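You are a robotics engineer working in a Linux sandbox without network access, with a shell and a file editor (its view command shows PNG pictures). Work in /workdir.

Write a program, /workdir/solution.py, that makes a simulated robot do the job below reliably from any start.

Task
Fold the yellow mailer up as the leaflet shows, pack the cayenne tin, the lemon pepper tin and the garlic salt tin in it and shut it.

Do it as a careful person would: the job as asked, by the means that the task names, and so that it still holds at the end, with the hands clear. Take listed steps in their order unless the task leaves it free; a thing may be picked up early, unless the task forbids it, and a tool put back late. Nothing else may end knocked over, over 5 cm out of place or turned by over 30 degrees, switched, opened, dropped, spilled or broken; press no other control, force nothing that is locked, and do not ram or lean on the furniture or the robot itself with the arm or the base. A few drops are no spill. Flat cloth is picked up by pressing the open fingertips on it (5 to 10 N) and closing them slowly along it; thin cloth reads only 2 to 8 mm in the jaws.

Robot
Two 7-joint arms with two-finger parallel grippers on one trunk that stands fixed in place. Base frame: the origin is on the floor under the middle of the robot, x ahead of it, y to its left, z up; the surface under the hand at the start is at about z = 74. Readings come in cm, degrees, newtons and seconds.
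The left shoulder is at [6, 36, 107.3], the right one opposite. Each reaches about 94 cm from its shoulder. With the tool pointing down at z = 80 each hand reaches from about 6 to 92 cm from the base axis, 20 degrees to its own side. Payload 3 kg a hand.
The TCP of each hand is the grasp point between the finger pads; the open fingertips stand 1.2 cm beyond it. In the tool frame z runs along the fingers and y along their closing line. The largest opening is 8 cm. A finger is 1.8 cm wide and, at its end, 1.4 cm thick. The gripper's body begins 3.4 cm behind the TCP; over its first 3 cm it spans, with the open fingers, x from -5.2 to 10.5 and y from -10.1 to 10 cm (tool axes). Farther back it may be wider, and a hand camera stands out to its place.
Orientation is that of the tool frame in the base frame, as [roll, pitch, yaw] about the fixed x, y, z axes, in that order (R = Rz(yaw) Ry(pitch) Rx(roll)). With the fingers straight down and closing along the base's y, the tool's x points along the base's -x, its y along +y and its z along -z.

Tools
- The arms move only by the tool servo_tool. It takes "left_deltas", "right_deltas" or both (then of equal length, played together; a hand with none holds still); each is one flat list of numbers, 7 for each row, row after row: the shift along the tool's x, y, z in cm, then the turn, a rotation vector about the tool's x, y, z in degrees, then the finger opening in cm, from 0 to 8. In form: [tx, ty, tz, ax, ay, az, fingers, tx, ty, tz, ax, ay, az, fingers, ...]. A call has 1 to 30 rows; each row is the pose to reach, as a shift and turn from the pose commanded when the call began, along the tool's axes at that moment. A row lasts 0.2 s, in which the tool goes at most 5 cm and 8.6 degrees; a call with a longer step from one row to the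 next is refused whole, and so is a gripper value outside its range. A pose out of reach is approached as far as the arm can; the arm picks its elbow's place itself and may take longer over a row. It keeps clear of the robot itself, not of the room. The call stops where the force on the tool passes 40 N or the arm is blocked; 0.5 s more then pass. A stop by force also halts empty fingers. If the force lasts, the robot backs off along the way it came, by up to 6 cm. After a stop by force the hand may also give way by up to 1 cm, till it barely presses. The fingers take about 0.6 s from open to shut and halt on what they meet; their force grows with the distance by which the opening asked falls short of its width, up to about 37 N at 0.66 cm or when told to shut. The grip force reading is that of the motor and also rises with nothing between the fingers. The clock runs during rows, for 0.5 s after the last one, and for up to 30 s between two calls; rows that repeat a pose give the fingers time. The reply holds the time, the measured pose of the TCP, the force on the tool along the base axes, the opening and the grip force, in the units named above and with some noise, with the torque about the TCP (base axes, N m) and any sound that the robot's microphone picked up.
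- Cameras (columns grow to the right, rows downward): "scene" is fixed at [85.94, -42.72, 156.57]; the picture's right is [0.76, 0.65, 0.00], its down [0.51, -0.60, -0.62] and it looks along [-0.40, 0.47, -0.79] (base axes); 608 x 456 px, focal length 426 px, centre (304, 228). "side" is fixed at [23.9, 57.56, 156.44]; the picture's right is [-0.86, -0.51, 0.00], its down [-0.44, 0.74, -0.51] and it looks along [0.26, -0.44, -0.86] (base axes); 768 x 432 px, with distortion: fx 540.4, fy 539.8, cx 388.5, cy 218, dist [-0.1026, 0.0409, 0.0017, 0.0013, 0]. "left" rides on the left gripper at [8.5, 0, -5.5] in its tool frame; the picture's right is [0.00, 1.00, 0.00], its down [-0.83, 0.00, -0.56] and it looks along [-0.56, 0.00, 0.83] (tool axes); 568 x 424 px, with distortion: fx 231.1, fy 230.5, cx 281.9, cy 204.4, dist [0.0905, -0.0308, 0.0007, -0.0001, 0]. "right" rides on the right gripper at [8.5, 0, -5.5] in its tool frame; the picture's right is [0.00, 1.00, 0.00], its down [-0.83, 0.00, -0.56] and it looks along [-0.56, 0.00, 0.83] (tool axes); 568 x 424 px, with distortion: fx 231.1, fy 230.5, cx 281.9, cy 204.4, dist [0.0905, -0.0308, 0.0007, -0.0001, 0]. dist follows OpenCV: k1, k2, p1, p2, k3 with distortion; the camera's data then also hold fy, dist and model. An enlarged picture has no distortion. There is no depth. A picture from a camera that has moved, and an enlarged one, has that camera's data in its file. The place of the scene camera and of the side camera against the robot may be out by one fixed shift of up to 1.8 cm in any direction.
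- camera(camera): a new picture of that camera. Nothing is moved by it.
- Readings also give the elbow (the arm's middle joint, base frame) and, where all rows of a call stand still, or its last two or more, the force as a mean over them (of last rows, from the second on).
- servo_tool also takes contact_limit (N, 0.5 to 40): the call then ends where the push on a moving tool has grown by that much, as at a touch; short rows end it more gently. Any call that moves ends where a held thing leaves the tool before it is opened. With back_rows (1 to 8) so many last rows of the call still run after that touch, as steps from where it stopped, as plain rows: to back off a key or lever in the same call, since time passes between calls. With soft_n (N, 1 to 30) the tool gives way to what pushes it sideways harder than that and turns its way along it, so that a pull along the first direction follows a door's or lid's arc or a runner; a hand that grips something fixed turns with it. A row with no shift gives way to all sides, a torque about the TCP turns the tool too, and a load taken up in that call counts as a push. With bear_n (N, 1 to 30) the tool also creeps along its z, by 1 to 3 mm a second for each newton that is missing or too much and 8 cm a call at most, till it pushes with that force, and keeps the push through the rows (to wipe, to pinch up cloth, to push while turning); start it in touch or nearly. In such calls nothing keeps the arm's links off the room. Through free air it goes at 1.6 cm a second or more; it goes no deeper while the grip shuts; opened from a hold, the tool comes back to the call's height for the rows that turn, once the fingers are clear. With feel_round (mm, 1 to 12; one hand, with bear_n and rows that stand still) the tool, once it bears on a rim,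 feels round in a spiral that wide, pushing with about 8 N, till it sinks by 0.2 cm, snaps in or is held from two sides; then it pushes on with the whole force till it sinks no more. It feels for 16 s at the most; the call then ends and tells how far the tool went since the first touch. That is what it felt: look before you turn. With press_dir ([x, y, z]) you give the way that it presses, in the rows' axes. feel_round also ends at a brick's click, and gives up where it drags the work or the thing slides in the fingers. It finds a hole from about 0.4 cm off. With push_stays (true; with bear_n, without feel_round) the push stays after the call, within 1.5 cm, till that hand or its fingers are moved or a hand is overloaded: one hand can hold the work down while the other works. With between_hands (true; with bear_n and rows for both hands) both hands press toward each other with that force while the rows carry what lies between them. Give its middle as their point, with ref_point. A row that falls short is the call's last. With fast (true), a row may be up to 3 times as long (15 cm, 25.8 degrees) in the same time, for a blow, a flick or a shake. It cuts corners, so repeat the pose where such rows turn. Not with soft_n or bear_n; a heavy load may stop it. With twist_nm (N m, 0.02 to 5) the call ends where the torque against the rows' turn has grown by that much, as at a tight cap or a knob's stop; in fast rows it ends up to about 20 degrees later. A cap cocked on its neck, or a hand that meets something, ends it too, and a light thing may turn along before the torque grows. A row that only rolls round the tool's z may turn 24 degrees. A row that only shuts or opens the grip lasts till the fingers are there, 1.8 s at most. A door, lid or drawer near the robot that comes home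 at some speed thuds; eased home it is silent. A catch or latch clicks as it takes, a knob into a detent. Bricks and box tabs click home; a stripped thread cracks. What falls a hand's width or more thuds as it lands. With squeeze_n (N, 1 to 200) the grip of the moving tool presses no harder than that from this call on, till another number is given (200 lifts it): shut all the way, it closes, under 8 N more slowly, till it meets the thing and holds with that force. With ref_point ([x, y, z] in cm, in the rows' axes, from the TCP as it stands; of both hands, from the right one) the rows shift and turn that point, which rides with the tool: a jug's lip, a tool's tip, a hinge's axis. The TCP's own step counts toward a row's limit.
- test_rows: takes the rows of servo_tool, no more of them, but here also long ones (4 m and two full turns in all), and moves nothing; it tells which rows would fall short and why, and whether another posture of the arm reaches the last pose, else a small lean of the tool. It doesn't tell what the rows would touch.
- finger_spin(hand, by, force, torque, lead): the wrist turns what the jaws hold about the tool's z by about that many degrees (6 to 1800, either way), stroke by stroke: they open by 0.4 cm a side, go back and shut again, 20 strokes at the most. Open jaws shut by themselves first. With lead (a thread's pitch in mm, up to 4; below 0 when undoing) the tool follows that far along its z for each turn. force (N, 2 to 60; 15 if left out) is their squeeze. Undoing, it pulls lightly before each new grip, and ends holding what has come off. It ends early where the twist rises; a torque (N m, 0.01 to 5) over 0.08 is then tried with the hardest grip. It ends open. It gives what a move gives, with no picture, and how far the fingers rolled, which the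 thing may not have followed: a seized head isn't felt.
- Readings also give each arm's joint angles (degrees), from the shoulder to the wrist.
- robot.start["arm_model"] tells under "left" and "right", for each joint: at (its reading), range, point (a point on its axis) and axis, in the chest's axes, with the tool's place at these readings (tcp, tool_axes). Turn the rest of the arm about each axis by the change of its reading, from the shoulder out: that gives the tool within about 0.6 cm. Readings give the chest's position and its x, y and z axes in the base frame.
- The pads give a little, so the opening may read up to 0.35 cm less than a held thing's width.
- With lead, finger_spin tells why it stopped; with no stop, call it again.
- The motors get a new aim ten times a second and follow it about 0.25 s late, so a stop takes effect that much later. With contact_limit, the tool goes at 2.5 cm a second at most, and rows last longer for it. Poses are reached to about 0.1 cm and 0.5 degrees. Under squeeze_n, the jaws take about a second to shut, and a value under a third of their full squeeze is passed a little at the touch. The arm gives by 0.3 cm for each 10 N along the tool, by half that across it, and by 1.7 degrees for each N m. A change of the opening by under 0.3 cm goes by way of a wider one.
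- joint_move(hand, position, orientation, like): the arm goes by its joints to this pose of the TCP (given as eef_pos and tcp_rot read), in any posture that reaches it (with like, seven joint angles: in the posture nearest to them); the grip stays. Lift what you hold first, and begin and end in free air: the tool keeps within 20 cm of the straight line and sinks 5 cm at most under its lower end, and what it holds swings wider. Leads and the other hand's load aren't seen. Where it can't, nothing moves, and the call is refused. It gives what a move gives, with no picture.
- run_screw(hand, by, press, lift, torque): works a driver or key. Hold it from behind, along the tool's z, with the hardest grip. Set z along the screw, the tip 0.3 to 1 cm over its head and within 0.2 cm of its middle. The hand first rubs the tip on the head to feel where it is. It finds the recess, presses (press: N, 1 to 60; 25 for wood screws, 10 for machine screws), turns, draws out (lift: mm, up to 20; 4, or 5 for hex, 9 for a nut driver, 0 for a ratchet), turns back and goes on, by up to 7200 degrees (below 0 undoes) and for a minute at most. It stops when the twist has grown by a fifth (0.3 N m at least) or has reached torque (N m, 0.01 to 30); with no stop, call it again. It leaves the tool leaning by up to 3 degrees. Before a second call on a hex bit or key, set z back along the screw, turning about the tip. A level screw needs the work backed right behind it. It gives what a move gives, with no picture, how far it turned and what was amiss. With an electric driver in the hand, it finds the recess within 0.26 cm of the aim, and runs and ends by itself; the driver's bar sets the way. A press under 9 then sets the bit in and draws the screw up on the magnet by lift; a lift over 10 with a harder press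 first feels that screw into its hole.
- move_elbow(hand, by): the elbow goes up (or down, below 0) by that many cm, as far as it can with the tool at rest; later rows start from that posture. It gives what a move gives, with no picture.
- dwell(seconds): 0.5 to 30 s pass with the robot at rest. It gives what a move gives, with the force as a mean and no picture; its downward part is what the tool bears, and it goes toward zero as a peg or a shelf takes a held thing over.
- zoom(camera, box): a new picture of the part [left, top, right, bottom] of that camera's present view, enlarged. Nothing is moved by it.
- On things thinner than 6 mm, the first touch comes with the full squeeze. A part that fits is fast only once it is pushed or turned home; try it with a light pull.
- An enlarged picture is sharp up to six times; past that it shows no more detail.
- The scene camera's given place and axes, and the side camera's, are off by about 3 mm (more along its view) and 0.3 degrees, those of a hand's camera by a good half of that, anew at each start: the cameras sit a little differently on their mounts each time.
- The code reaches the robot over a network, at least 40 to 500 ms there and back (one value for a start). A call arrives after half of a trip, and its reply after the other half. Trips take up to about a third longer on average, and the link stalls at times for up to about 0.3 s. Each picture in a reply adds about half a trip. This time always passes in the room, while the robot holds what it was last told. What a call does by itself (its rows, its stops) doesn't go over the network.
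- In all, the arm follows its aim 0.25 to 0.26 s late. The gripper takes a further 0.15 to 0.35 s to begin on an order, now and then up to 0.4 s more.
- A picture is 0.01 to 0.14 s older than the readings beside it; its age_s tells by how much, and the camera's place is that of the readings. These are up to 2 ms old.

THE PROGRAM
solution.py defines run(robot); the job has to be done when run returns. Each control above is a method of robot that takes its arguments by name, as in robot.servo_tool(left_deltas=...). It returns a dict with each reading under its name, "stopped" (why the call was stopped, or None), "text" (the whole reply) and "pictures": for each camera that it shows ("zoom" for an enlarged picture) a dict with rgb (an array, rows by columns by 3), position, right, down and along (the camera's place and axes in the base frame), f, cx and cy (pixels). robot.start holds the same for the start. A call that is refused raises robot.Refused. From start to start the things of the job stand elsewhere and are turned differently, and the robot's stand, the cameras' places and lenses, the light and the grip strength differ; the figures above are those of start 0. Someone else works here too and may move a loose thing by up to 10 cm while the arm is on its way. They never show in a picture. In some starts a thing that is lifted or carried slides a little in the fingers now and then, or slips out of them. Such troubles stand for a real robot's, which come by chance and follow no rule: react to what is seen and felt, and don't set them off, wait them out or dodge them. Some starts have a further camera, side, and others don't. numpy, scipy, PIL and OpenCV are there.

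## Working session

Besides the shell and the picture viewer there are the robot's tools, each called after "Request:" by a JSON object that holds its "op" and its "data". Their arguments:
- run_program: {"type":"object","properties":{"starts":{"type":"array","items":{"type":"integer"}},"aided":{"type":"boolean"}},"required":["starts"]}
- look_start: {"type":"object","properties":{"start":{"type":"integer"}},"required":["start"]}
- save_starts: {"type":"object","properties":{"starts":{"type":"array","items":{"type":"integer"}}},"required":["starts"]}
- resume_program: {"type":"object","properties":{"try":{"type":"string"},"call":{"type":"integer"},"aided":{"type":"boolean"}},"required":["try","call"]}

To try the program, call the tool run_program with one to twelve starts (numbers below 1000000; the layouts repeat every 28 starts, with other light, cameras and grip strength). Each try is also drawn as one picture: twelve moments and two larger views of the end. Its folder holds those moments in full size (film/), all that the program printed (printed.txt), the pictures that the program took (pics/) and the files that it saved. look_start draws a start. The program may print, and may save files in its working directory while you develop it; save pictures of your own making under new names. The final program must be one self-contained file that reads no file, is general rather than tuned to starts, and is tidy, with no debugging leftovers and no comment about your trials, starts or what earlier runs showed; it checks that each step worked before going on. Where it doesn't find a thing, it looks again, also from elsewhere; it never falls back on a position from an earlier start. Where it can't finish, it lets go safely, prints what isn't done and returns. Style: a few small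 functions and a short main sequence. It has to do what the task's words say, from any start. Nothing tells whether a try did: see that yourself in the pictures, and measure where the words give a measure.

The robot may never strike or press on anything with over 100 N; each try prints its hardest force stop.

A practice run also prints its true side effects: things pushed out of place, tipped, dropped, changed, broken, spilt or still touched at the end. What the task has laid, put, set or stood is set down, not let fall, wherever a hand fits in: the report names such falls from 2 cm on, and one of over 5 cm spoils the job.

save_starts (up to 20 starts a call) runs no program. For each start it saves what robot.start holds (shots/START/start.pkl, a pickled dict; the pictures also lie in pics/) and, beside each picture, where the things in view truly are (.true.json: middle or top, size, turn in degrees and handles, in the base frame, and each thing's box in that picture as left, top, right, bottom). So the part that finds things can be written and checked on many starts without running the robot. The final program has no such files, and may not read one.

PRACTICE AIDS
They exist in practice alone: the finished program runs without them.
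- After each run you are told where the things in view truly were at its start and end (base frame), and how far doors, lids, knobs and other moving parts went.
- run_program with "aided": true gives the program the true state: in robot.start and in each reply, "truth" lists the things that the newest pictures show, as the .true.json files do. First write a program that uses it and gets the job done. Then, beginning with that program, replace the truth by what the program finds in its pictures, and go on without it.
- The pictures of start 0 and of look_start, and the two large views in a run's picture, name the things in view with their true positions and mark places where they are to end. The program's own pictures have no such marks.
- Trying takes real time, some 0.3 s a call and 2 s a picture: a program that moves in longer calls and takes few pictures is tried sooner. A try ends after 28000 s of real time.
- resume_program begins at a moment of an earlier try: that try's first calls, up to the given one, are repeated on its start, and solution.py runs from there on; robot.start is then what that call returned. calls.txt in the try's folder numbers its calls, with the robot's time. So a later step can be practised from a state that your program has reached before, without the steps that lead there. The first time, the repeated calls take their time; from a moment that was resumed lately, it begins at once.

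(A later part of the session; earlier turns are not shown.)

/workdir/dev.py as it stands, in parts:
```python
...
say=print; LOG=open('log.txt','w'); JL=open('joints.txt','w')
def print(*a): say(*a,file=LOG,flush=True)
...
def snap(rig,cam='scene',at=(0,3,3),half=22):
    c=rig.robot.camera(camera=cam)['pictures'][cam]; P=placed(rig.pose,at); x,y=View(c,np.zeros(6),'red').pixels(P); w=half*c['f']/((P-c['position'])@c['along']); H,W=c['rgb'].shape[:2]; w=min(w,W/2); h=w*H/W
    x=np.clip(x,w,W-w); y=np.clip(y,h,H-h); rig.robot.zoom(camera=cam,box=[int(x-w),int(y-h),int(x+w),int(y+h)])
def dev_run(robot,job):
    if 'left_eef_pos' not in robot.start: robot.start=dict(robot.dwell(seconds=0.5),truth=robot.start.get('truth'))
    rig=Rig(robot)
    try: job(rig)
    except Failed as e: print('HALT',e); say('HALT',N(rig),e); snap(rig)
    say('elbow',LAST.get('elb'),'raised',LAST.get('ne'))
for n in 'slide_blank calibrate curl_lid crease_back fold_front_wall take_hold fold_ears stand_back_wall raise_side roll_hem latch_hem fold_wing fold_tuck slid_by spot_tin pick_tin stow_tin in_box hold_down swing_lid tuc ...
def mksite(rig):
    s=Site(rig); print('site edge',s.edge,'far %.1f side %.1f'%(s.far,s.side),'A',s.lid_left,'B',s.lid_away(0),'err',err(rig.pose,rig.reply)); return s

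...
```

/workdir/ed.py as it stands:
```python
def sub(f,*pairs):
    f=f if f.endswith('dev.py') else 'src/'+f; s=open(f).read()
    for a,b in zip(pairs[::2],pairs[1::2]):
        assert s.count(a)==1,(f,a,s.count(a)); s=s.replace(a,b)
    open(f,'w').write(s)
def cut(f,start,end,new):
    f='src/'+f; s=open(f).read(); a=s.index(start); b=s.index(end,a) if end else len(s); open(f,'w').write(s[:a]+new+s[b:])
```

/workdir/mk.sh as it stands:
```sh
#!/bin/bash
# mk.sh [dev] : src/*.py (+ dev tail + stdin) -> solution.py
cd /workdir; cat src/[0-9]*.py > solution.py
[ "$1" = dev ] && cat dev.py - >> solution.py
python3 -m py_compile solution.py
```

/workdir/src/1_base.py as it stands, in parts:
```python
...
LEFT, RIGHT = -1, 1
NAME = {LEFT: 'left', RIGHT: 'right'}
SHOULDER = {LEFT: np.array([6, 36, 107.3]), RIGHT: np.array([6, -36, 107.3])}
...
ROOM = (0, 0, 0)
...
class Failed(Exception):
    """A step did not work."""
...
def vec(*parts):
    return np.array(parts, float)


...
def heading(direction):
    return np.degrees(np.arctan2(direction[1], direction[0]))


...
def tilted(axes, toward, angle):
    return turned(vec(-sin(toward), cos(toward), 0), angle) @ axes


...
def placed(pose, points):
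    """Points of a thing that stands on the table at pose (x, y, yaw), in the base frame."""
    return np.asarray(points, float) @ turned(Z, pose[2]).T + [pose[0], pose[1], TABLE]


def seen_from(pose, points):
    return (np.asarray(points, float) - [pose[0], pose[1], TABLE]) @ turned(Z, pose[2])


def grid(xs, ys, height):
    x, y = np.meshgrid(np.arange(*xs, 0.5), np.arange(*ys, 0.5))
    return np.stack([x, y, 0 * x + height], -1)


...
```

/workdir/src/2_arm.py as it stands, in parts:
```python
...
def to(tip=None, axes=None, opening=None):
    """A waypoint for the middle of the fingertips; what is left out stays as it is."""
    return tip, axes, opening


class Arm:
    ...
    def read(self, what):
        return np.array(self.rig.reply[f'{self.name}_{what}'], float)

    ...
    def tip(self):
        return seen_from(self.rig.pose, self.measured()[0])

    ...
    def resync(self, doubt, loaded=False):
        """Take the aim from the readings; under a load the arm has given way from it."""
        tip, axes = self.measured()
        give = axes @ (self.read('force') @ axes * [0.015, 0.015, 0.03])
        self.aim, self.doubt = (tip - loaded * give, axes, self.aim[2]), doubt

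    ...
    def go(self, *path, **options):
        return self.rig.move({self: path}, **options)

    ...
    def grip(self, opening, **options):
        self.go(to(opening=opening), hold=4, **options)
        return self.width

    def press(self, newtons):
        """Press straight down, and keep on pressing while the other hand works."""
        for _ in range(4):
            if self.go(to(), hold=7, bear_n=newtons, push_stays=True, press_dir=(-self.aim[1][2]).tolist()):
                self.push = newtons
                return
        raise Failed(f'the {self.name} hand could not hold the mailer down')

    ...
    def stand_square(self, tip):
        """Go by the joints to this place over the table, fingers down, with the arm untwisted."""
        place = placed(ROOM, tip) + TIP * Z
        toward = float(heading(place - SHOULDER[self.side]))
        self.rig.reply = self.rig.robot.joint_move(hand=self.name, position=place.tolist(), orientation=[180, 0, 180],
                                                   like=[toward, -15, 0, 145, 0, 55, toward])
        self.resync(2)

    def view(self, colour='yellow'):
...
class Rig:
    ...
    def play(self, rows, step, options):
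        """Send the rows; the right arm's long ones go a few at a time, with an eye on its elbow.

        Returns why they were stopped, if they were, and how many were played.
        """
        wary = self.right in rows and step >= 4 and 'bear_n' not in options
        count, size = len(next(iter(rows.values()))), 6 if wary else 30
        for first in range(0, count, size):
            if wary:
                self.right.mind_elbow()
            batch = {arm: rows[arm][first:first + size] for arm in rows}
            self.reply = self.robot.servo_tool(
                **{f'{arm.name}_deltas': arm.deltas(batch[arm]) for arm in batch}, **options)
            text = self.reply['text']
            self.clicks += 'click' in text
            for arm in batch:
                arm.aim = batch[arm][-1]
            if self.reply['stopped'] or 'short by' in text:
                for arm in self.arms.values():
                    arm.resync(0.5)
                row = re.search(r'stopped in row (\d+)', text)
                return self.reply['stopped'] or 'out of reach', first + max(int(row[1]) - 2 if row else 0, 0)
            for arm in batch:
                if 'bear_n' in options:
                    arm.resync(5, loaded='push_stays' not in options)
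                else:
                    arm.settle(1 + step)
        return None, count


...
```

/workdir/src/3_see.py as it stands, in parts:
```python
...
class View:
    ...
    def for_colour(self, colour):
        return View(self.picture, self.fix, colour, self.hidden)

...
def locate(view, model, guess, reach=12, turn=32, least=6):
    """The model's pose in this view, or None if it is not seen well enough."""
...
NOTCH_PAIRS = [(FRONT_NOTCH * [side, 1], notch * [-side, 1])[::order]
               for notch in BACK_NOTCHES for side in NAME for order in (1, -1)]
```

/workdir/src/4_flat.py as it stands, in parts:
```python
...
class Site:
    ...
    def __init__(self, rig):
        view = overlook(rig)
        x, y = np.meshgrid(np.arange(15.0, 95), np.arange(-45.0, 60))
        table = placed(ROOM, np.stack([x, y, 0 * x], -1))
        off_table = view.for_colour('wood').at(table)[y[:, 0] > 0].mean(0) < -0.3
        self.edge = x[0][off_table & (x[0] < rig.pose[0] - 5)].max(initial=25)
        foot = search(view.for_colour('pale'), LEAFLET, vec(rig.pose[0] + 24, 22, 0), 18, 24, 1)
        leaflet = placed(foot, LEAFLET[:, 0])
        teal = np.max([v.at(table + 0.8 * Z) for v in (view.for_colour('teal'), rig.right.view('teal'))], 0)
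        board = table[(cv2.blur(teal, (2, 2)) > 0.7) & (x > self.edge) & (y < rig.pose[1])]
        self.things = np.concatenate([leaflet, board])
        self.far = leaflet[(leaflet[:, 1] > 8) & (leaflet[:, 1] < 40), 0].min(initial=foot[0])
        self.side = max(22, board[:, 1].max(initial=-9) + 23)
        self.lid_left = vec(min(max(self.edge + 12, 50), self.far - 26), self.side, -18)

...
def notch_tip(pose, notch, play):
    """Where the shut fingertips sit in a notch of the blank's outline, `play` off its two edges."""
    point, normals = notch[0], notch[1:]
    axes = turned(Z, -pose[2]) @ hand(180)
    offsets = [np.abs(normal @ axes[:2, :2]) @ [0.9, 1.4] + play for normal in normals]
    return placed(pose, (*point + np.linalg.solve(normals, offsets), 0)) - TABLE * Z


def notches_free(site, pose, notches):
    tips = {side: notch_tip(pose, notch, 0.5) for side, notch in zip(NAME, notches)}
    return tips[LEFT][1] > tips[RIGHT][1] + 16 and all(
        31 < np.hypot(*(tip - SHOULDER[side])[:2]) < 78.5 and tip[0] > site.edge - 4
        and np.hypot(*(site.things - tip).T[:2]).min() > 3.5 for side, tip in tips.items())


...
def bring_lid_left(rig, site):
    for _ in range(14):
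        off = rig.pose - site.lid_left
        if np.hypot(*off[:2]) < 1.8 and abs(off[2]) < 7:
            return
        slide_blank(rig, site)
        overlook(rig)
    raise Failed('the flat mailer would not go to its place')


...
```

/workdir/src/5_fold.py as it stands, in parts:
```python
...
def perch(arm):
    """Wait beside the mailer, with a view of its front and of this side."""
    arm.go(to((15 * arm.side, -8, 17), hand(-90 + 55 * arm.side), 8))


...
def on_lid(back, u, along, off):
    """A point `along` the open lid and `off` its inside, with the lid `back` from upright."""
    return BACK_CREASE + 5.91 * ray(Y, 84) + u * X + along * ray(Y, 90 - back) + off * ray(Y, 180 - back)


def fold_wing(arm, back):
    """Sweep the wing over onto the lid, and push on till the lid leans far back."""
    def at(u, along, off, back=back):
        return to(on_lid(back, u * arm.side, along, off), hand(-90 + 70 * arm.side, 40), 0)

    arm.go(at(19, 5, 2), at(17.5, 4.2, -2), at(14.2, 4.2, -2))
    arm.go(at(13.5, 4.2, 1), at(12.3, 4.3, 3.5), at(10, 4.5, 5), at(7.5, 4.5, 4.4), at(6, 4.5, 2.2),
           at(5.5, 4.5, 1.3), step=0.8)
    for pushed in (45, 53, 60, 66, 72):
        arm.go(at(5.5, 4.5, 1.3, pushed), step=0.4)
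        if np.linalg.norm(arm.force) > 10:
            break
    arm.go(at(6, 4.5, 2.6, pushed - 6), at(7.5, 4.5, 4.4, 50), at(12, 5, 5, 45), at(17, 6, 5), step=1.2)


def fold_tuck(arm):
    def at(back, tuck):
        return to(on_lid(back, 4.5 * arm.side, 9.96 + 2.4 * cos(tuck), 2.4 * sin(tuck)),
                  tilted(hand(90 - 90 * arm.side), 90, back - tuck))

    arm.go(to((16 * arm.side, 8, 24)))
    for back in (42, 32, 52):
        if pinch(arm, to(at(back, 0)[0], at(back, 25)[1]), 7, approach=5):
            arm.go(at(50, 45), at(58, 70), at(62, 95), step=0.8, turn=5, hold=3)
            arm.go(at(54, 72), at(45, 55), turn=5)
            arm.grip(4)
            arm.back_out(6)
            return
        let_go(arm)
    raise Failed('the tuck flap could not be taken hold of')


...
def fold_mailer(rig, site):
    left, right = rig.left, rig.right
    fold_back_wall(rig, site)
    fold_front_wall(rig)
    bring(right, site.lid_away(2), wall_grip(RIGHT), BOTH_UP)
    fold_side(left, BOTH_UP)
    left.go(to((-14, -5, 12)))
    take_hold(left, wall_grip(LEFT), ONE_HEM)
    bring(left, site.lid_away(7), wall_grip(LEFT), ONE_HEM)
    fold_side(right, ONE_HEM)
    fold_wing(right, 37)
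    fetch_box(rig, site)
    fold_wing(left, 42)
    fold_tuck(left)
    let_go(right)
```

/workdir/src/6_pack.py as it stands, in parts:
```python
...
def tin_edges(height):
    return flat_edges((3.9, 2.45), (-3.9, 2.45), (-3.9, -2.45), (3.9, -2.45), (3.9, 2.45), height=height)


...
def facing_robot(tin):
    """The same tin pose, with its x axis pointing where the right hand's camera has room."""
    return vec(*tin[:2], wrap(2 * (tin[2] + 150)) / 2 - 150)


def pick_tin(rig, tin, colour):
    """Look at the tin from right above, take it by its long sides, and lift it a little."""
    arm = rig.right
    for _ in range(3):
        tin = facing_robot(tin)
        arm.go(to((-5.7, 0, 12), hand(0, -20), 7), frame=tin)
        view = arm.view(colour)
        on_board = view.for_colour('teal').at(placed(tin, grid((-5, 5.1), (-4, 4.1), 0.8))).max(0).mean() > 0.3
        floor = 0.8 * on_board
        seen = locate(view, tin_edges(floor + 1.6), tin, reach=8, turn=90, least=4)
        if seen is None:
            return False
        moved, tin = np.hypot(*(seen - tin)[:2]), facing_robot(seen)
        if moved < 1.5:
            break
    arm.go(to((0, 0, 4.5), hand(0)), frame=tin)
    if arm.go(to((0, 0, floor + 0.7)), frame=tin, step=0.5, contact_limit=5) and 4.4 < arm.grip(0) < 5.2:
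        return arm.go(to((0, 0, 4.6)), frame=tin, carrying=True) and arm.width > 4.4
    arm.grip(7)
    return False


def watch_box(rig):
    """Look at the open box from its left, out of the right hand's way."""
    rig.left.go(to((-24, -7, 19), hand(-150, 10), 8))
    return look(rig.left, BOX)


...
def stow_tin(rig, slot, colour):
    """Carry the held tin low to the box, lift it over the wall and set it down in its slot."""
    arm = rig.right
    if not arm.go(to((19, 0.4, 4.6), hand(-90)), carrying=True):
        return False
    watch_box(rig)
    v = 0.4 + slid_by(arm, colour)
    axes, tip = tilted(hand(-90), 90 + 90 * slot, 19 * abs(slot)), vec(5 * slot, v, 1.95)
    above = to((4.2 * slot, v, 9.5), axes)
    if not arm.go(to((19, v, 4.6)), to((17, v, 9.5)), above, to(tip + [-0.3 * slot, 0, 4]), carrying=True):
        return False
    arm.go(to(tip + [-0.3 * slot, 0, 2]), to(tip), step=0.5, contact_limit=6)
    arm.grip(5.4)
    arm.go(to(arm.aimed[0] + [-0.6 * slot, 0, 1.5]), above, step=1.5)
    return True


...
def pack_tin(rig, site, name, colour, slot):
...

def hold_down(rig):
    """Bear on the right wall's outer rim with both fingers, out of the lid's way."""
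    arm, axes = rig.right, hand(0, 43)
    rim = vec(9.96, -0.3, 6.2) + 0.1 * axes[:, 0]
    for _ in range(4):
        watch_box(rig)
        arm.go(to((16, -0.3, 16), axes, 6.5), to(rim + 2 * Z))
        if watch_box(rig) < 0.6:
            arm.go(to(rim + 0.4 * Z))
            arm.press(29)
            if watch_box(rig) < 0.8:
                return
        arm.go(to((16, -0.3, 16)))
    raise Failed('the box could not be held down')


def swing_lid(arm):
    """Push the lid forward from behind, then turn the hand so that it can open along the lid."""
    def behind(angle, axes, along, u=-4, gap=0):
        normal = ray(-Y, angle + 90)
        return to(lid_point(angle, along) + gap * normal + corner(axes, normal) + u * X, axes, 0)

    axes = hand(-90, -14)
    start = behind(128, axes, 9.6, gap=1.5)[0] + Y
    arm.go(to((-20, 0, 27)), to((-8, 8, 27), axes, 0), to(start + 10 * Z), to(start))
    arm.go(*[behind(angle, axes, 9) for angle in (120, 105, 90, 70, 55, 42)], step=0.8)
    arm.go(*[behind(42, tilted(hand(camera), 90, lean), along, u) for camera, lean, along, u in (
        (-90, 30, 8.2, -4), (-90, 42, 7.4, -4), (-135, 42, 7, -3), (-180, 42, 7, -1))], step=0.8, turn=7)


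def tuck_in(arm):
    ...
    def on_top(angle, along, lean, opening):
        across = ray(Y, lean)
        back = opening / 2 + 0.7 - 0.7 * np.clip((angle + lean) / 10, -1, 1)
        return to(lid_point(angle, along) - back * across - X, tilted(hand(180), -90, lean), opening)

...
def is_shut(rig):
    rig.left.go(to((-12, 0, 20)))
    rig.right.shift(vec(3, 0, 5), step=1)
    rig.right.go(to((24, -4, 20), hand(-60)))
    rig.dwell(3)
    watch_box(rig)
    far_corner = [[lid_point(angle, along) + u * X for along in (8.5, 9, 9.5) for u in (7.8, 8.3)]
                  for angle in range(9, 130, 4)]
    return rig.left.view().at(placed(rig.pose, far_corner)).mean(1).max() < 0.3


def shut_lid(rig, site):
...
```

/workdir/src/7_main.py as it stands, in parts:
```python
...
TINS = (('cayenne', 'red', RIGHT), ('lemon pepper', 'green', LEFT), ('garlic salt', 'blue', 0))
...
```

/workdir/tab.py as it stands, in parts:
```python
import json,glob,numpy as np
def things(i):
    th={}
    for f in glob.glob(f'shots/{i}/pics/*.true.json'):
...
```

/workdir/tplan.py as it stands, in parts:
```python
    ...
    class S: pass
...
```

```bash
cd /workdir && cat tplan.py | head -50; grep -n "" runs/096_start47/log.txt | tail -8 | cut -c1-200; tail -4 runs/096_start47/joints.txt
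```

```text
import glob
for f in sorted(glob.glob('src/[1-4]*.py')): exec(open(f).read())
from tab import things
import pickle
np.set_printoptions(precision=1,suppress=True,linewidth=170)
E={0:23,1:33,2:35,3:38,4:35,5:24,6:40,7:34,8:35,9:29,10:34,11:31,12:41,13:35,14:36,15:40,16:44,17:34,18:40,19:25,20:40,21:33,22:33,23:43,24:36,25:27,26:35,27:33}
for s in range(28):
    th=things(s); m=th['yellow mailer']; l=th.get('yellow mailer leaflet'); pose=vec(*m['centre'][:2],m['yaw'])
    V=View(pickle.load(open(f'shots/{s}/start.pkl','rb'))['pictures']['left'],np.zeros(6),'pale')
    foot=search(V,LEAFLET,vec(pose[0]+24,22,0),18,24,1)
    leaf=placed((*l['centre'][:2],l['yaw']),[(u,-9.65,0) for u in np.linspace(-21,21,40)]) if l else placed(foot,LEAFLET[:,0])
    t=th['lemon pepper tin']; board=placed((*t['centre'][:2],th.get('small teal board',t)['yaw']),[(u,v,0) for u in np.linspace(-6,6,7) for v in np.linspace(-13,13,14)])
    class S: pass
    S.things=np.concatenate([leaf,board]); S.edge=E[s]; far=leaf[(leaf[:,1]>8)&(leaf[:,1]<40),0].min(); goal=vec(min(max(S.edge+12,50),far-26),max(22,board[:,1].max()+23),-18)
    o=[]
    for i in range(6):
        if apart(pose,goal)<2: break
        way=way_to(pose,goal); free=lambda pair: next((i for i,p in enumerate(way) if not notches_free(S,p,pair)),len(way))
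        k=max(range(8),key=lambda k:free(NOTCH_PAIRS[k])); n=free(NOTCH_PAIRS[k])
        if n<2: o.append('STUCK %s'%pose); break
        pose=way[n-1]; o.append((k,round(pose[2])))
    print(s,m['yaw'],'leaf',leaf.mean(0)[:2],l and wrap(l['yaw']+90),'seen',foot,'goal',goal[:2],o)
29:WING right 53 F3.7 (155.7, -52.7, 83.3) rest 85.6 None
30:WING right 60 F3.5 (172.0, -52.5, 83.2) rest 95.1 None
31:[181] take_hold t=431  l=-33 rlwg=95 
32:[185] bring lookl moved 0.28 err [ 0.01  0.01 -0.6 ] 
33:WING left 53 F2.8 (164.2, -48.5, 83.3) rest 90.2 None
34:WING left 60 F3.6 (172.0, -52.7, 83.2) rest 99.3 None
35:[204] fold_tuck t=478  fw=86 llwg=99 tf=47 
36:[208] watch_box lookl moved 0.13 err [-0.07 -0.09 -0.1 ] rwt=88
205 let_go           L  102  -20  -91  137  -36   38  -54  R  106   53  -46  119   43   17   35  E    3   -7  122
206 let_go           L  102  -20  -91  137  -36   38  -54  R  118   47  -57  124   39   22   38  E    0   -9  126
207 watch_box        L   36  -47  -67  163  -45   49  -50  R  118   47  -57  124   39   22   38  E    0   -9  126
209 spot_tin         L   36  -47  -67  162  -45   49  -50  R  127   41  -70  126   32   30   41  E   -2  -13  129
```

```bash
cd /workdir && cat > e1.py <<'E'
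from ed import *
sub('2_arm.py',
'''        self.rig.reply = self.rig.robot.joint_move(hand=self.name, position=place.tolist(), orientation=[180, 0, 180],
                                                   like=[toward, -15, 0, 145, 0, 55, toward])
        self.resync(2)
''','''        for _ in range(2):
            try:
                self.rig.reply = self.rig.robot.joint_move(
                    hand=self.name, position=place.tolist(), orientation=[180, 0, 180],
                    like=[toward, -15, 0, 145, 0, 55, toward])
                return self.resync(2)
            except self.rig.robot.Refused:
                self.go(to(tip, hand(180)), frame=ROOM)
                self.rig.reply = self.rig.robot.move_elbow(hand=self.name, by=15)
''',
'''            if self.reply['stopped'] or 'short by' in text:
''','''            short = max(map(float, re.findall(r'short by ([\\d.]+) cm', text)), default=0)
            if self.reply['stopped'] or short > 0.8:
''',
'''                if 'bear_n' in options:
                    arm.resync(5,''','''                if 'bear_n' in options or 'short by' in text:
                    arm.resync(5,''')
sub('4_flat.py','self.far - 26), self.side, -18)','self.far - 26), self.side - 2, -18)')
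cut('5_fold.py','def fold_wing','def fold_tuck','''def fold_wing(arm, back, pushed):
    """Sweep the wing over onto the lid, press it there till the lid leans far back, and see that it stays up."""
    def at(u, along, off, back=back):
        return to(on_lid(back, u * arm.side, along, off), hand(-90 + 70 * arm.side, 40), 0)

    flat = [[on_lid(back, u * arm.side, along, 0) for u in (11, 12, 13) for along in (3.5, 4.5, 5.5)]]
    for _ in range(3):
        arm.go(at(19, 5, 2), at(17.5, 4.2, -2), at(14.2, 4.2, -2))
        arm.go(at(13.5, 4.2, 1), at(12.3, 4.3, 3.5), at(10, 4.5, 5), at(7.5, 4.5, 4.4), at(6, 4.5, 2.2),
               at(5.5, 4.5, 1.3), step=0.8)
        arm.go(at(5.5, 4.5, 1.3, pushed), step=0.4, hold=2)
        arm.go(at(6, 4.5, 2.6, pushed - 6), at(7.5, 4.5, 4.4, 50), at(12, 5, 5, 45), at(17, 6, 5), step=1.2)
        perch(arm)
        if arm.view().at(placed(arm.rig.pose, flat)).mean() < 0:
            return
    raise Failed(f'the {arm.name} wing would not fold')


''')
sub('5_fold.py','fold_wing(right, 37)','fold_wing(right, 37, 58.5)','fold_wing(left, 42)','fold_wing(left, 42, 57)')
cut('6_pack.py','def pick_tin','def watch_box','''def reaching(tin):
    """Tool axes over the tin, and by how much they must lean to the shoulder for the arm to reach it."""
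    shoulder = seen_from(tin, SHOULDER[RIGHT])
    for lean in range(0, 31, 3):
        axes = tilted(hand(180 * (lean > 12 and shoulder[0] > 0)), heading(shoulder * [1, 0.15, 0]), lean)
        if np.linalg.norm(Z - 22 * axes[:, 2] - shoulder) < 78.5:
            break
    return axes, lean


def set_nearer(rig):
    """Set the held tin down beside the box, where the hand can take it upright."""
    arm = rig.right
    if arm.go(to((23, -3, 5)), to((23, -3, 2.5)), carrying=True):
        arm.go(to((23, -3, 0.8)), step=0.3, contact_limit=5)


def pick_tin(rig, tin, colour):
    """Look at the tin from close above, take it by its long sides, and lift it a little."""
    arm = rig.right
    for _ in range(3):
        tin = facing_robot(tin)
        axes, _ = reaching(tin)
        arm.go(to(-12 * axes[:, 2], axes, 7), frame=tin)
        view = arm.view(colour)
        on_board = view.for_colour('teal').at(placed(tin, grid((-5, 5.1), (-4, 4.1), 0.8))).max(0).mean() > 0.3
        floor = 0.8 * on_board
        seen = locate(view, tin_edges(floor + 1.6), tin, reach=8, turn=90, least=4)
        if seen is None:
            return False
        moved, tin = np.hypot(*(seen - tin)[:2]), facing_robot(seen)
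        if moved < 1.5:
            break
    axes, lean = reaching(tin)
    arm.go(to((0, 0, 4.5), axes), frame=tin)
    held = (arm.go(to((0, 0, floor + 0.7 + lean / 100)), frame=tin, step=0.5, contact_limit=5)
            and 4.4 < arm.grip(0) < 5.3 and arm.go(to((0, 0, 4.6)), frame=tin, carrying=True) and arm.width > 4.4)
    if held and lean:
        set_nearer(rig)
    return held and not lean


''')
sub('6_pack.py',
'''vec(5 * slot, v, 1.95)''','''vec(5.1 * slot, v, 1.95 if slot else 2.3)''',
'''    arm.go(to(tip + [-0.3 * slot, 0, 2]), to(tip), step=0.5, contact_limit=6)
''','''    for nudge in (0, 0.3, -0.3, 0):
        arm.go(to(tip + [nudge - 0.3 * slot, 0, 2]), to(tip + nudge * X), step=0.5, contact_limit=6)
        if arm.tip[2] < tip[2] + 0.25:
            break
''')
cut('6_pack.py','def hold_down','def swing_lid','''def hold_down(rig):
    """Lay both fingertips, nearly level, on the right wall's rim, out of the lid's way, and press."""
    arm, axes = rig.right, hand(180, -82)
    rim = vec(9.5, -0.3, 6.2) + 0.9 * axes[:, 0]
    arm.go(to((18, -0.3, 18), hand(-90), 6.5), to((17, -0.3, 15), tilted(hand(-135), 0, 41)))
    for _ in range(4):
        arm.go(to(rim + [5, 0, 4], axes))
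        watch_box(rig)
        arm.go(to(rim + 2 * Z))
        if watch_box(rig) < 0.6:
            arm.go(to(rim + 0.4 * Z))
            arm.press(22)
            if watch_box(rig) < 0.8:
                return
    raise Failed('the box could not be held down')


''')
sub('6_pack.py','along, u=-4, gap=0','along, u=-3, gap=0',
'(-90, 30, 8.2, -4), (-90, 42, 7.4, -4), (-135, 42, 7, -3), (-180, 42, 7, -1))','(-90, 30, 8.2, -3), (-90, 42, 7.4, -3), (-135, 42, 7, -1.5), (-180, 42, 7, 1))',
'- back * across - X,','- back * across + X,',
'''    rig.right.go(to((24, -4, 20), hand(-60)))
''','''    rig.right.go(to((18, -2, 16), tilted(hand(-135), 0, 41)), to((24, -4, 20), hand(-90)))
''')
E
python3 e1.py && sed -i 's/max(22,board\[:,1\].max()+23),-18/max(22,board[:,1].max()+23)-2,-18/' tplan.py && python3 tplan.py | sed 's/leaf.*goal/goal/' | cut -c1-120; sed -i 's/slid_by spot_tin/slid_by set_nearer spot_tin/' dev.py
```

```text
0 -118.0 goal [42. 20.] [(3, -59), (7, -18)]
1 -121.0 goal [50. 20.] [(3, -18)]
2 -17.0 goal [50. 20.] [(3, -18)]
3 -73.0 goal [50. 20.] [(3, -18)]
4 -104.0 goal [50. 20.] [(3, -18)]
5 -26.0 goal [39.3 20. ] [(7, -18)]
6 -64.0 goal [52. 20.] [(3, -18)]
7 163.0 goal [50. 20.] [(4, 264), (3, 342)]
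8 -79.0 goal [50. 20.] [(3, -18)]
9 68.0 goal [41.5 20. ] [(1, 5), (5, -7), (5, -7), (5, -7), (5, -7), (5, -7)]
10 -105.0 goal [50. 20.] [(3, -18)]
11 -37.0 goal [47.1 20. ] [(7, -18)]
12 -89.0 goal [53. 20.] [(3, -18)]
13 72.0 goal [50. 20.] [(5, -18)]
14 -23.0 goal [50. 20.] [(3, -18)]
15 -27.0 goal [52. 20.] [(3, -18)]
16 -66.0 goal [56. 20.] [(3, -18)]
17 81.0 goal [50. 20.] [(1, 5), (5, -18)]
18 -62.0 goal [52. 20.] [(0, -62), (3, -18)]
19 -103.0 goal [38.7 20. ] [(7, -24)]
20 -105.0 goal [52. 20.] [(3, -18)]
21 -77.0 goal [50. 20.] [(3, -18)]
22 -136.0 goal [47.4 20. ] [(0, -89), (7, -18)]
23 -69.0 goal [55. 20.] [(3, -18)]
24 -85.0 goal [50. 20.] [(3, -18)]
25 26.0 goal [42.7 20. ] [(5, -18)]
26 -88.0 goal [50. 20.] [(3, -18)]
27 -40.0 goal [43. 20.] [(7, -18)]
```

```bash
cd /workdir && cat > e2.py <<'E'
from ed import *
sub('4_flat.py','''        self.lid_left = vec(min(max(self.edge + 12, 50), self.far - 26), self.side - 2, -18)
''','''        ahead = min(max(self.edge + 12, 50), self.far - 26)
        self.lid_left = vec(ahead, self.side - max(ahead - 42, 0) / 4, -18)
''')
E
python3 e2.py; sed -i 's/goal=vec(min(max(S.edge+12,50),far-26),max(22,board\[:,1\].max()+23)-2,-18)/ah=min(max(S.edge+12,50),far-26); goal=vec(ah,max(22,board[:,1].max()+23)-max(ah-42,0)\/4,-18)/' tplan.py && python3 tplan.py | sed 's/leaf.*goal/goal/' | cut -c1-120; ./mk.sh dev < full.txt
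```

```text
0 -118.0 goal [42. 22.] [(3, -59), (7, -18)]
1 -121.0 goal [50. 20.] [(3, -18)]
2 -17.0 goal [50. 20.] [(3, -18)]
3 -73.0 goal [50. 20.] [(3, -18)]
4 -104.0 goal [50. 20.] [(3, -18)]
5 -26.0 goal [39.3 22. ] [(7, -18)]
6 -64.0 goal [52.  19.5] [(3, -18)]
7 163.0 goal [50. 20.] [(4, 264), (3, 342)]
8 -79.0 goal [50. 20.] [(3, -18)]
9 68.0 goal [41.5 22. ] [(1, 5), (5, -7), (5, -7), (5, -7), (5, -7), (5, -7)]
10 -105.0 goal [50. 20.] [(3, -18)]
11 -37.0 goal [47.1 20.7] [(7, -18)]
12 -89.0 goal [53.  19.2] [(3, -18)]
13 72.0 goal [50. 20.] [(5, -18)]
14 -23.0 goal [50. 20.] [(3, -18)]
15 -27.0 goal [52.  19.5] [(3, -18)]
16 -66.0 goal [56.  18.5] [(3, -18)]
17 81.0 goal [50. 20.] [(1, 5), (5, -18)]
18 -62.0 goal [52.  19.5] [(0, -62), (3, -18)]
19 -103.0 goal [38.7 22. ] [(7, -18)]
20 -105.0 goal [52.  19.5] [(3, -18)]
21 -77.0 goal [50. 20.] [(3, -18)]
22 -136.0 goal [47.4 20.6] [(0, -89), (7, -18)]
23 -69.0 goal [55.  18.8] [(3, -18)]
24 -85.0 goal [50. 20.] [(3, -18)]
25 26.0 goal [42.7 21.8] [(5, -18)]
26 -88.0 goal [50. 20.] [(3, -18)]
27 -40.0 goal [43.  21.8] [(7, -18)]
```

```bash
cd /workdir && cat > t3.py <<'E'
src=open('tplan.py').read().replace('for s in range(28)','for s in [9]')
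exec(src)
print(S.edge,far,pose)
for k,pair in enumerate(NOTCH_PAIRS):
    for p in (pose,goal):
        tips={side: notch_tip(p,n,0.5) for side,n in zip(NAME,pair)}
        print(k,[(t[:2].round(1),round(np.hypot(*(t-SHOULDER[s])[:2]),1),round(np.hypot(*(S.things-t).T[:2]).min(),1)) for s,t in tips.items()],notches_free(S,p,pair))
E
python3 t3.py | sed 's/np.float64//g; s/array//g'; ls runs | grep "start9$"; grep -h "slide_blank\|site" runs/*_start9/log.txt | tail -12 | cut -c1-170
```

```text
9 68.0 leaf [68.3 23.1] -3.0 seen [68.6 25.  -4. ] goal [41.5 22. ] [(1, 5), (5, -7), (5, -7), (5, -7), (5, -7), (5, -7)]
29 67.50234070270173 [42.3 21.8 -6.5]
0 [(([25.8, 16.5]), (27.8), (31.9)), (([58.8, 27.2]), (82.3), (9.7))] False
0 [(([24., 20.]), (24.1), (35.8)), (([59., 24.]), (80.1), (9.3))] False
1 [(([58.8, 27.2]), (53.5), (9.7)), (([25.8, 16.5]), (56.1), (31.9))] False
1 [(([59., 24.]), (54.4), (9.3)), (([24., 20.]), (58.8), (35.8))] False
2 [(([57.2, 12.9]), (56.1), (10.6)), (([27.4, 30.8]), (70.1), (41.2))] False
2 [(([54.5, 10.1]), (55.0), (13.1)), (([28.5, 33.9]), (73.4), (40.3))] False
3 [(([27.4, 30.8]), (22.0), (41.2)), (([57.2, 12.9]), (70.8), (10.6))] False
3 [(([28.5, 33.9]), (22.6), (40.3)), (([54.5, 10.1]), (66.9), (13.1))] False
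4 [(([25.8, 16.5]), (27.8), (31.9)), (([54.6, 42.8]), (92.6), (14.7))] False
4 [(([24., 20.]), (24.1), (35.8)), (([58., 40.]), (92.1), (11.2))] False
5 [(([54.6, 42.8]), (49.1), (14.7)), (([25.8, 16.5]), (56.1), (31.9))] True
5 [(([58., 40.]), (52.1), (11.2)), (([24., 20.]), (58.8), (35.8))] False
6 [(([57.2, 12.9]), (56.1), (10.6)), (([35., 45.]), (86.0), (34.3))] False
6 [(([54.5, 10.1]), (55.0), (13.1)), (([38.7, 46. ]), (88.3), (30.7))] False
7 [(([35., 45.]), (30.4), (34.3)), (([57.2, 12.9]), (70.8), (10.6))] False
7 [(([38.7, 46. ]), (34.2), (30.7)), (([54.5, 10.1]), (66.9), (13.1))] True
003_start9grep: runs/*_start9/log.txt: No such file or directory
```

```bash
cd /workdir && cat > e2.py <<'E'
from ed import *
sub('4_flat.py','site.edge - 4','site.edge - 5','''    for _ in range(14):
        off = rig.pose - site.lid_left
        if np.hypot(*off[:2]) < 1.8 and abs(off[2]) < 7:
''','''    for slides in range(14):
        off, slack = rig.pose - site.lid_left, max(slides / 3, 1)
        if np.hypot(*off[:2]) < 1.8 * min(slack, 2) and abs(off[2]) < 7 * min(slack, 2):
''')
E
python3 e2.py; python3 tplan.py | sed 's/leaf.*goal/goal/' | cut -c1-120 | sed -n 10p; cat > full.txt <<'E'
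def job(rig):
    site=mksite(rig); fold_mailer(rig,site)
    for t in TINS: pack_tin(rig,site,*t)
    VERB.update(['hold_down','swing_lid'])
    shut_lid(rig,site); snap(rig); say('DONE',rig.reply['time'])
def run(robot): dev_run(robot,job)
E
sed -i "s/    except Failed as e: print('HALT'/    except (Failed,robot.Refused) as e: print('HALT'/" dev.py; ./mk.sh dev < full.txt
```

```text
9 68.0 goal [41.5 22. ] [(1, 5), (5, -12)]
```

Request:
{"op": "run_program", "data": {"starts": [62,66,69,37,40,53,74,47,29,31,44,45], "aided": true}}

```text
start 62: the program ran to its end; ended at 443 s after 185 calls; force stops 0; side effects: fry mailer front is still touched; picture: runs/097_start62/film.png
truly, at the start (base frame, cm): yellow mailer middle [52.0, 25.1, 74.1], turned -64.0 degrees; cayenne tin middle [86.7, -9.2, 75.6], turned 148.0 degrees; yellow mailer inside top [52.3, 25.2, 74.3], turned -64.0 degrees; lemon pepper tin middle [81.8, -16.1, 75.6], turned 143.0 degrees; garlic salt tin middle [76.9, -23.1, 75.6], turned 149.0 degrees; yellow mailer back wall middle [59.3, 28.6, 74.1], turned to -0.0 degrees (shut 90.0, open 0.0); yellow mailer lid middle [66.4, 32.0, 74.1], turned to -0.0 degrees (shut 90.0, open 0.0); yellow mailer left back ear middle [54.0, 39.1, 74.1], turned to 0.0 degrees (shut 90.0, open 0.0); yellow mailer left lid wing middle [61.7, 41.8, 74.1], turned to 0.0 degrees (shut 90.0, open 0.0); yellow mailer right back ear middle [64.2, 17.9, 74.1], turned to 0.0 degrees (shut 90.0, open 0.0); yellow mailer tuck flap middle [73.2, 35.3, 74.1], turned to -0.0 degrees (shut 90.0, open 0.0); yellow mailer right lid wing middle [71.2, 22.3, 74.1], turned to 0.0 degrees (shut 90.0, open 0.0); yellow mailer left outer wall middle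 [46.4, 36.6, 74.1], turned to -0.0 degrees (shut 90.0, open 0.0); yellow mailer left wall top middle [45.0, 39.6, 74.1], turned to -0.0 degrees (shut 90.0, open 0.0); yellow mailer right outer wall middle [57.5, 13.5, 74.1], turned to -0.0 degrees (shut 90.0, open 0.0); yellow mailer front wall middle [44.7, 21.6, 74.1], turned to 0.0 degrees (shut 90.0, open 0.0)
truly, at the end (base frame, cm): yellow mailer middle [50.1, 29.2, 74.1], turned -90.0 degrees; cayenne tin middle [86.7, -9.2, 75.6], turned 148.0 degrees; yellow mailer inside top [50.5, 29.2, 74.3], turned -90.0 degrees; lemon pepper tin middle [81.8, -16.1, 75.6], turned 143.0 degrees; garlic salt tin middle [76.9, -23.1, 75.6], turned 149.0 degrees; yellow mailer left front ear middle [47.2, 38.7, 77.0], turned to 89.4 degrees (shut 90.0, open 0.0); yellow mailer left inner wall middle [50.1, 38.3, 77.3], turned to 99.8 degrees (shut 90.0, open 0.0); yellow mailer left wall top middle [50.1, 38.7, 80.1], turned to 79.3 degrees (shut 90.0, open 0.0); yellow mailer left outer wall middle [50.1, 39.0, 77.1], turned to 89.6 degrees (shut 90.0, open 0.0); yellow mailer front wall middle [44.9, 29.1, 77.1], turned to 89.3 degrees (shut 90.0, open 0.0); yellow mailer left back ear middle [53.3, 38.7, 77.2], turned to 89.4 degrees (shut 90.0, open 0.0); yellow mailer back wall middle [55.6, 29.2, 77.1], turned to 83.2 degrees (shut 90.0, open 0.0); yellow mailer left lid wing middle [59.1, 40.0, 83.9], turned to 0.0 degrees (shut 90.0, open 0.0); yellow mailer right wall top middle [50.1, 19.6, 80.1], turned to 89.0 degrees (shut 90.0, open 0.0); yellow mailer lid middle [59.1, 29.2, 83.9], turned to -32.0 degrees (shut 90.0, open 0.0); yellow mailer right front ear middle [47.2, 19.6, 77.0], turned to 89.4 degrees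 (shut 90.0, open 0.0)
truly, parts that move: yellow mailer back wall turns from 90 (shut) to 0 (open) degrees: -0 at the start, -0 to 144.7 on the way, 83.2 at the end; yellow mailer lid turns from 90 (shut) to 0 (open) degrees: -0 at the start, -56.5 to 33.2 on the way, -32 at the end; yellow mailer left back ear turns from 90 (shut) to 0 (open) degrees: 0 at the start, -23 to 142.2 on the way, 89.4 at the end; yellow mailer left lid wing turns from 90 (shut) to 0 (open) degrees: 0 at the start, 0 to 0 on the way, 0 at the end; yellow mailer right back ear turns from 90 (shut) to 0 (open) degrees: 0 at the start, -23 to 140 on the way, 89.4 at the end; yellow mailer tuck flap turns from 90 (shut) to 0 (open) degrees: -0 at the start, -0.9 to 7.8 on the way, -0.9 at the end; yellow mailer right lid wing turns from 90 (shut) to 0 (open) degrees: 0 at the start, 0 to 172 on the way, 100 at the end; yellow mailer left outer wall turns from 90 (shut) to 0 (open) degrees: -0 at the start, -0.3 to 90.2 on the way, 89.6 at the end
HALT 183 the right wing would not fold
elbow (-37.05, 'overlook') raised 6

start 66: the program ran to its end; ended at 436 s after 185 calls; force stops 1, the hardest at 40 N; side effects: fry mailer front is still touched; picture: runs/097_start66/film.png
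truly, at the start (base frame, cm): yellow mailer middle [48.5, 20.6, 74.1], turned -105.0 degrees; cayenne tin middle [71.1, -7.5, 75.6], turned 161.0 degrees; yellow mailer inside top [48.9, 20.5, 74.3], turned -105.0 degrees; lemon pepper tin middle [67.9, -15.4, 75.6], turned 156.0 degrees; garlic salt tin middle [64.6, -23.2, 75.6], turned 162.0 degrees; yellow mailer front wall middle [40.7, 22.6, 74.1], turned to 0.0 degrees (shut 90.0, open 0.0); yellow mailer left front ear middle [43.8, 34.0, 74.1], turned to -0.0 degrees (shut 90.0, open 0.0); yellow mailer left outer wall middle [51.8, 33.0, 74.1], turned to -0.0 degrees (shut 90.0, open 0.0); yellow mailer left wall top middle [52.6, 36.1, 74.1], turned to -0.0 degrees (shut 90.0, open 0.0); yellow mailer back wall middle [56.3, 18.5, 74.1], turned to -0.0 degrees (shut 90.0, open 0.0); yellow mailer left back ear middle [59.2, 29.9, 74.1], turned to 0.0 degrees (shut 90.0, open 0.0); yellow mailer right front ear middle [37.8, 11.2, 74.1], turned to -0.0 degrees (shut 90.0, open 0.0); yellow mailer left inner wall middle [53.4, 39.2, 74.1], turned to -0.0 degrees (shut 90.0, open 0.0); yellow mailer right outer wall middle [45.2, 8.2, 74.1], turned to -0.0 degrees (shut 90.0, open 0.0); yellow mailer right back ear middle [53.2, 7.2, 74.1], turned to 0.0 degrees (shut 90.0, open 0.0); yellow mailer right wall top middle [44.4, 5.0, 74.1], turned to -0.0 degrees (shut 90.0, open 0.0)
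truly, at the end (base frame, cm): yellow mailer middle [50.1, 29.1, 74.1], turned -90.0 degrees; cayenne tin middle [71.1, -7.5, 75.6], turned 161.0 degrees; yellow mailer inside top [50.5, 29.1, 74.3], turned -90.0 degrees; lemon pepper tin middle [67.9, -15.4, 75.6], turned 156.0 degrees; garlic salt tin middle [64.6, -23.2, 75.6], turned 162.0 degrees; yellow mailer left front ear middle [47.2, 38.6, 77.0], turned to 89.4 degrees (shut 90.0, open 0.0); yellow mailer left wall top middle [50.2, 38.6, 80.1], turned to 84.9 degrees (shut 90.0, open 0.0); yellow mailer left inner wall middle [50.2, 38.2, 77.2], turned to 94.4 degrees (shut 90.0, open 0.0); yellow mailer left outer wall middle [50.2, 38.9, 77.1], turned to 89.5 degrees (shut 90.0, open 0.0); yellow mailer front wall middle [44.9, 29.1, 77.1], turned to 89.1 degrees (shut 90.0, open 0.0); yellow mailer left back ear middle [53.4, 38.6, 77.2], turned to 89.4 degrees (shut 90.0, open 0.0); yellow mailer back wall middle [55.6, 29.0, 77.1], turned to 83.2 degrees (shut 90.0, open 0.0); yellow mailer left lid wing middle [59.2, 39.9, 83.9], turned to -1.1 degrees (shut 90.0, open 0.0); yellow mailer right wall top middle [50.1, 19.5, 80.1], turned to 89.2 degrees (shut 90.0, open 0.0); yellow mailer lid middle [59.1, 29.0, 83.9], turned to -31.9 degrees (shut 90.0, open 0.0); yellow mailer right front ear middle [47.2, 19.6, 77.0], turned to 89.4 degrees (shut 90.0, open 0.0)
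truly, parts that move: yellow mailer front wall turns from 90 (shut) to 0 (open) degrees: 0 at the start, 0 to 95.7 on the way, 89.1 at the end; yellow mailer left front ear turns from 90 (shut) to 0 (open) degrees: -0 at the start, -0 to 169.1 on the way, 89.4 at the end; yellow mailer left outer wall turns from 90 (shut) to 0 (open) degrees: -0 at the start, -0 to 90.4 on the way, 89.5 at the end; yellow mailer left wall top turns from 90 (shut) to 0 (open) degrees: -0 at the start, -0 to 86.6 on the way, 84.9 at the end; yellow mailer back wall turns from 90 (shut) to 0 (open) degrees: -0 at the start, -0 to 144.9 on the way, 83.2 at the end; yellow mailer left back ear turns from 90 (shut) to 0 (open) degrees: 0 at the start, -23.7 to 143.7 on the way, 89.4 at the end; yellow mailer right front ear turns from 90 (shut) to 0 (open) degrees: -0 at the start, -0 to 169.1 on the way, 89.4 at the end; yellow mailer left inner wall turns from 90 (shut) to 0 (open) degrees: -0 at the start, -0 to 110.4 on the way, 94.4 at the end
HALT 183 the right wing would not fold
elbow (-35.54, 'overlook') raised 7

start 69: the program ran to its end; ended at 501 s after 217 calls; force stops 1, the hardest at 40 N; side effects: fry mailer front is still touched; picture: runs/097_start69/film.png
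truly, at the start (base frame, cm): yellow mailer middle [61.4, 17.6, 74.1], turned 72.0 degrees; cayenne tin middle [48.3, -11.9, 75.6], turned -169.0 degrees; yellow mailer inside top [61.0, 17.7, 74.3], turned 72.0 degrees; lemon pepper tin middle [49.6, -20.3, 75.6], turned -174.0 degrees; garlic salt tin middle [50.8, -28.7, 75.6], turned -168.0 degrees; yellow mailer right back ear middle [57.4, 31.2, 74.1], turned to 0.0 degrees (shut 90.0, open 0.0); small teal board middle [49.6, -20.3, 74.4], turned -172.0 degrees; yellow mailer right outer wall middle [65.3, 29.8, 74.1], turned to -0.0 degrees (shut 90.0, open 0.0); yellow mailer back wall middle [53.7, 20.1, 74.1], turned to -0.0 degrees (shut 90.0, open 0.0); yellow mailer right wall top middle [66.3, 32.9, 74.1], turned to -0.0 degrees (shut 90.0, open 0.0); yellow mailer right lid wing middle [49.5, 32.9, 74.1], turned to 0.0 degrees (shut 90.0, open 0.0); yellow mailer right inner wall middle [67.3, 35.9, 74.1], turned to -0.0 degrees (shut 90.0, open 0.0); yellow mailer lid middle [46.1, 22.5, 74.1], turned to -0.0 degrees (shut 90.0, open 0.0); yellow mailer right front ear middle [72.6, 26.3, 74.1], turned to -0.0 degrees (shut 90.0, open 0.0); yellow mailer front wall middle [69.1, 15.1, 74.1], turned to 0.0 degrees (shut 90.0, open 0.0); yellow mailer tuck flap middle [38.9, 24.9, 74.1], turned to -0.0 degrees (shut 90.0, open 0.0)
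truly, at the end (base frame, cm): yellow mailer middle [50.2, 29.0, 74.2], turned -90.0 degrees; cayenne tin middle [48.3, -11.9, 75.6], turned -169.0 degrees; yellow mailer inside top [50.6, 29.0, 74.3], turned -90.0 degrees; lemon pepper tin middle [49.6, -20.3, 75.6], turned -174.0 degrees; garlic salt tin middle [50.8, -28.7, 75.6], turned -168.0 degrees; yellow mailer left front ear middle [47.3, 38.6, 77.0], turned to 89.4 degrees (shut 90.0, open 0.0); yellow mailer left inner wall middle [50.2, 38.2, 77.2], turned to 91.6 degrees (shut 90.0, open 0.0); yellow mailer left wall top middle [50.2, 38.6, 80.1], turned to 87.7 degrees (shut 90.0, open 0.0); yellow mailer left outer wall middle [50.3, 38.9, 77.1], turned to 89.5 degrees (shut 90.0, open 0.0); yellow mailer front wall middle [45.1, 29.0, 77.1], turned to 89.5 degrees (shut 90.0, open 0.0); yellow mailer left back ear middle [53.5, 38.5, 77.2], turned to 89.4 degrees (shut 90.0, open 0.0); yellow mailer back wall middle [55.7, 29.0, 77.1], turned to 83.4 degrees (shut 90.0, open 0.0); yellow mailer right wall top middle [50.2, 19.5, 80.1], turned to 89.7 degrees (shut 90.0, open 0.0); yellow mailer left lid wing middle [59.3, 39.9, 83.9], turned to -1.2 degrees (shut 90.0, open 0.0); yellow mailer lid middle [59.2, 29.0, 83.9], turned to -32.1 degrees (shut 90.0, open 0.0); yellow mailer right front ear middle [47.3, 19.5, 77.0], turned to 89.4 degrees (shut 90.0, open 0.0)
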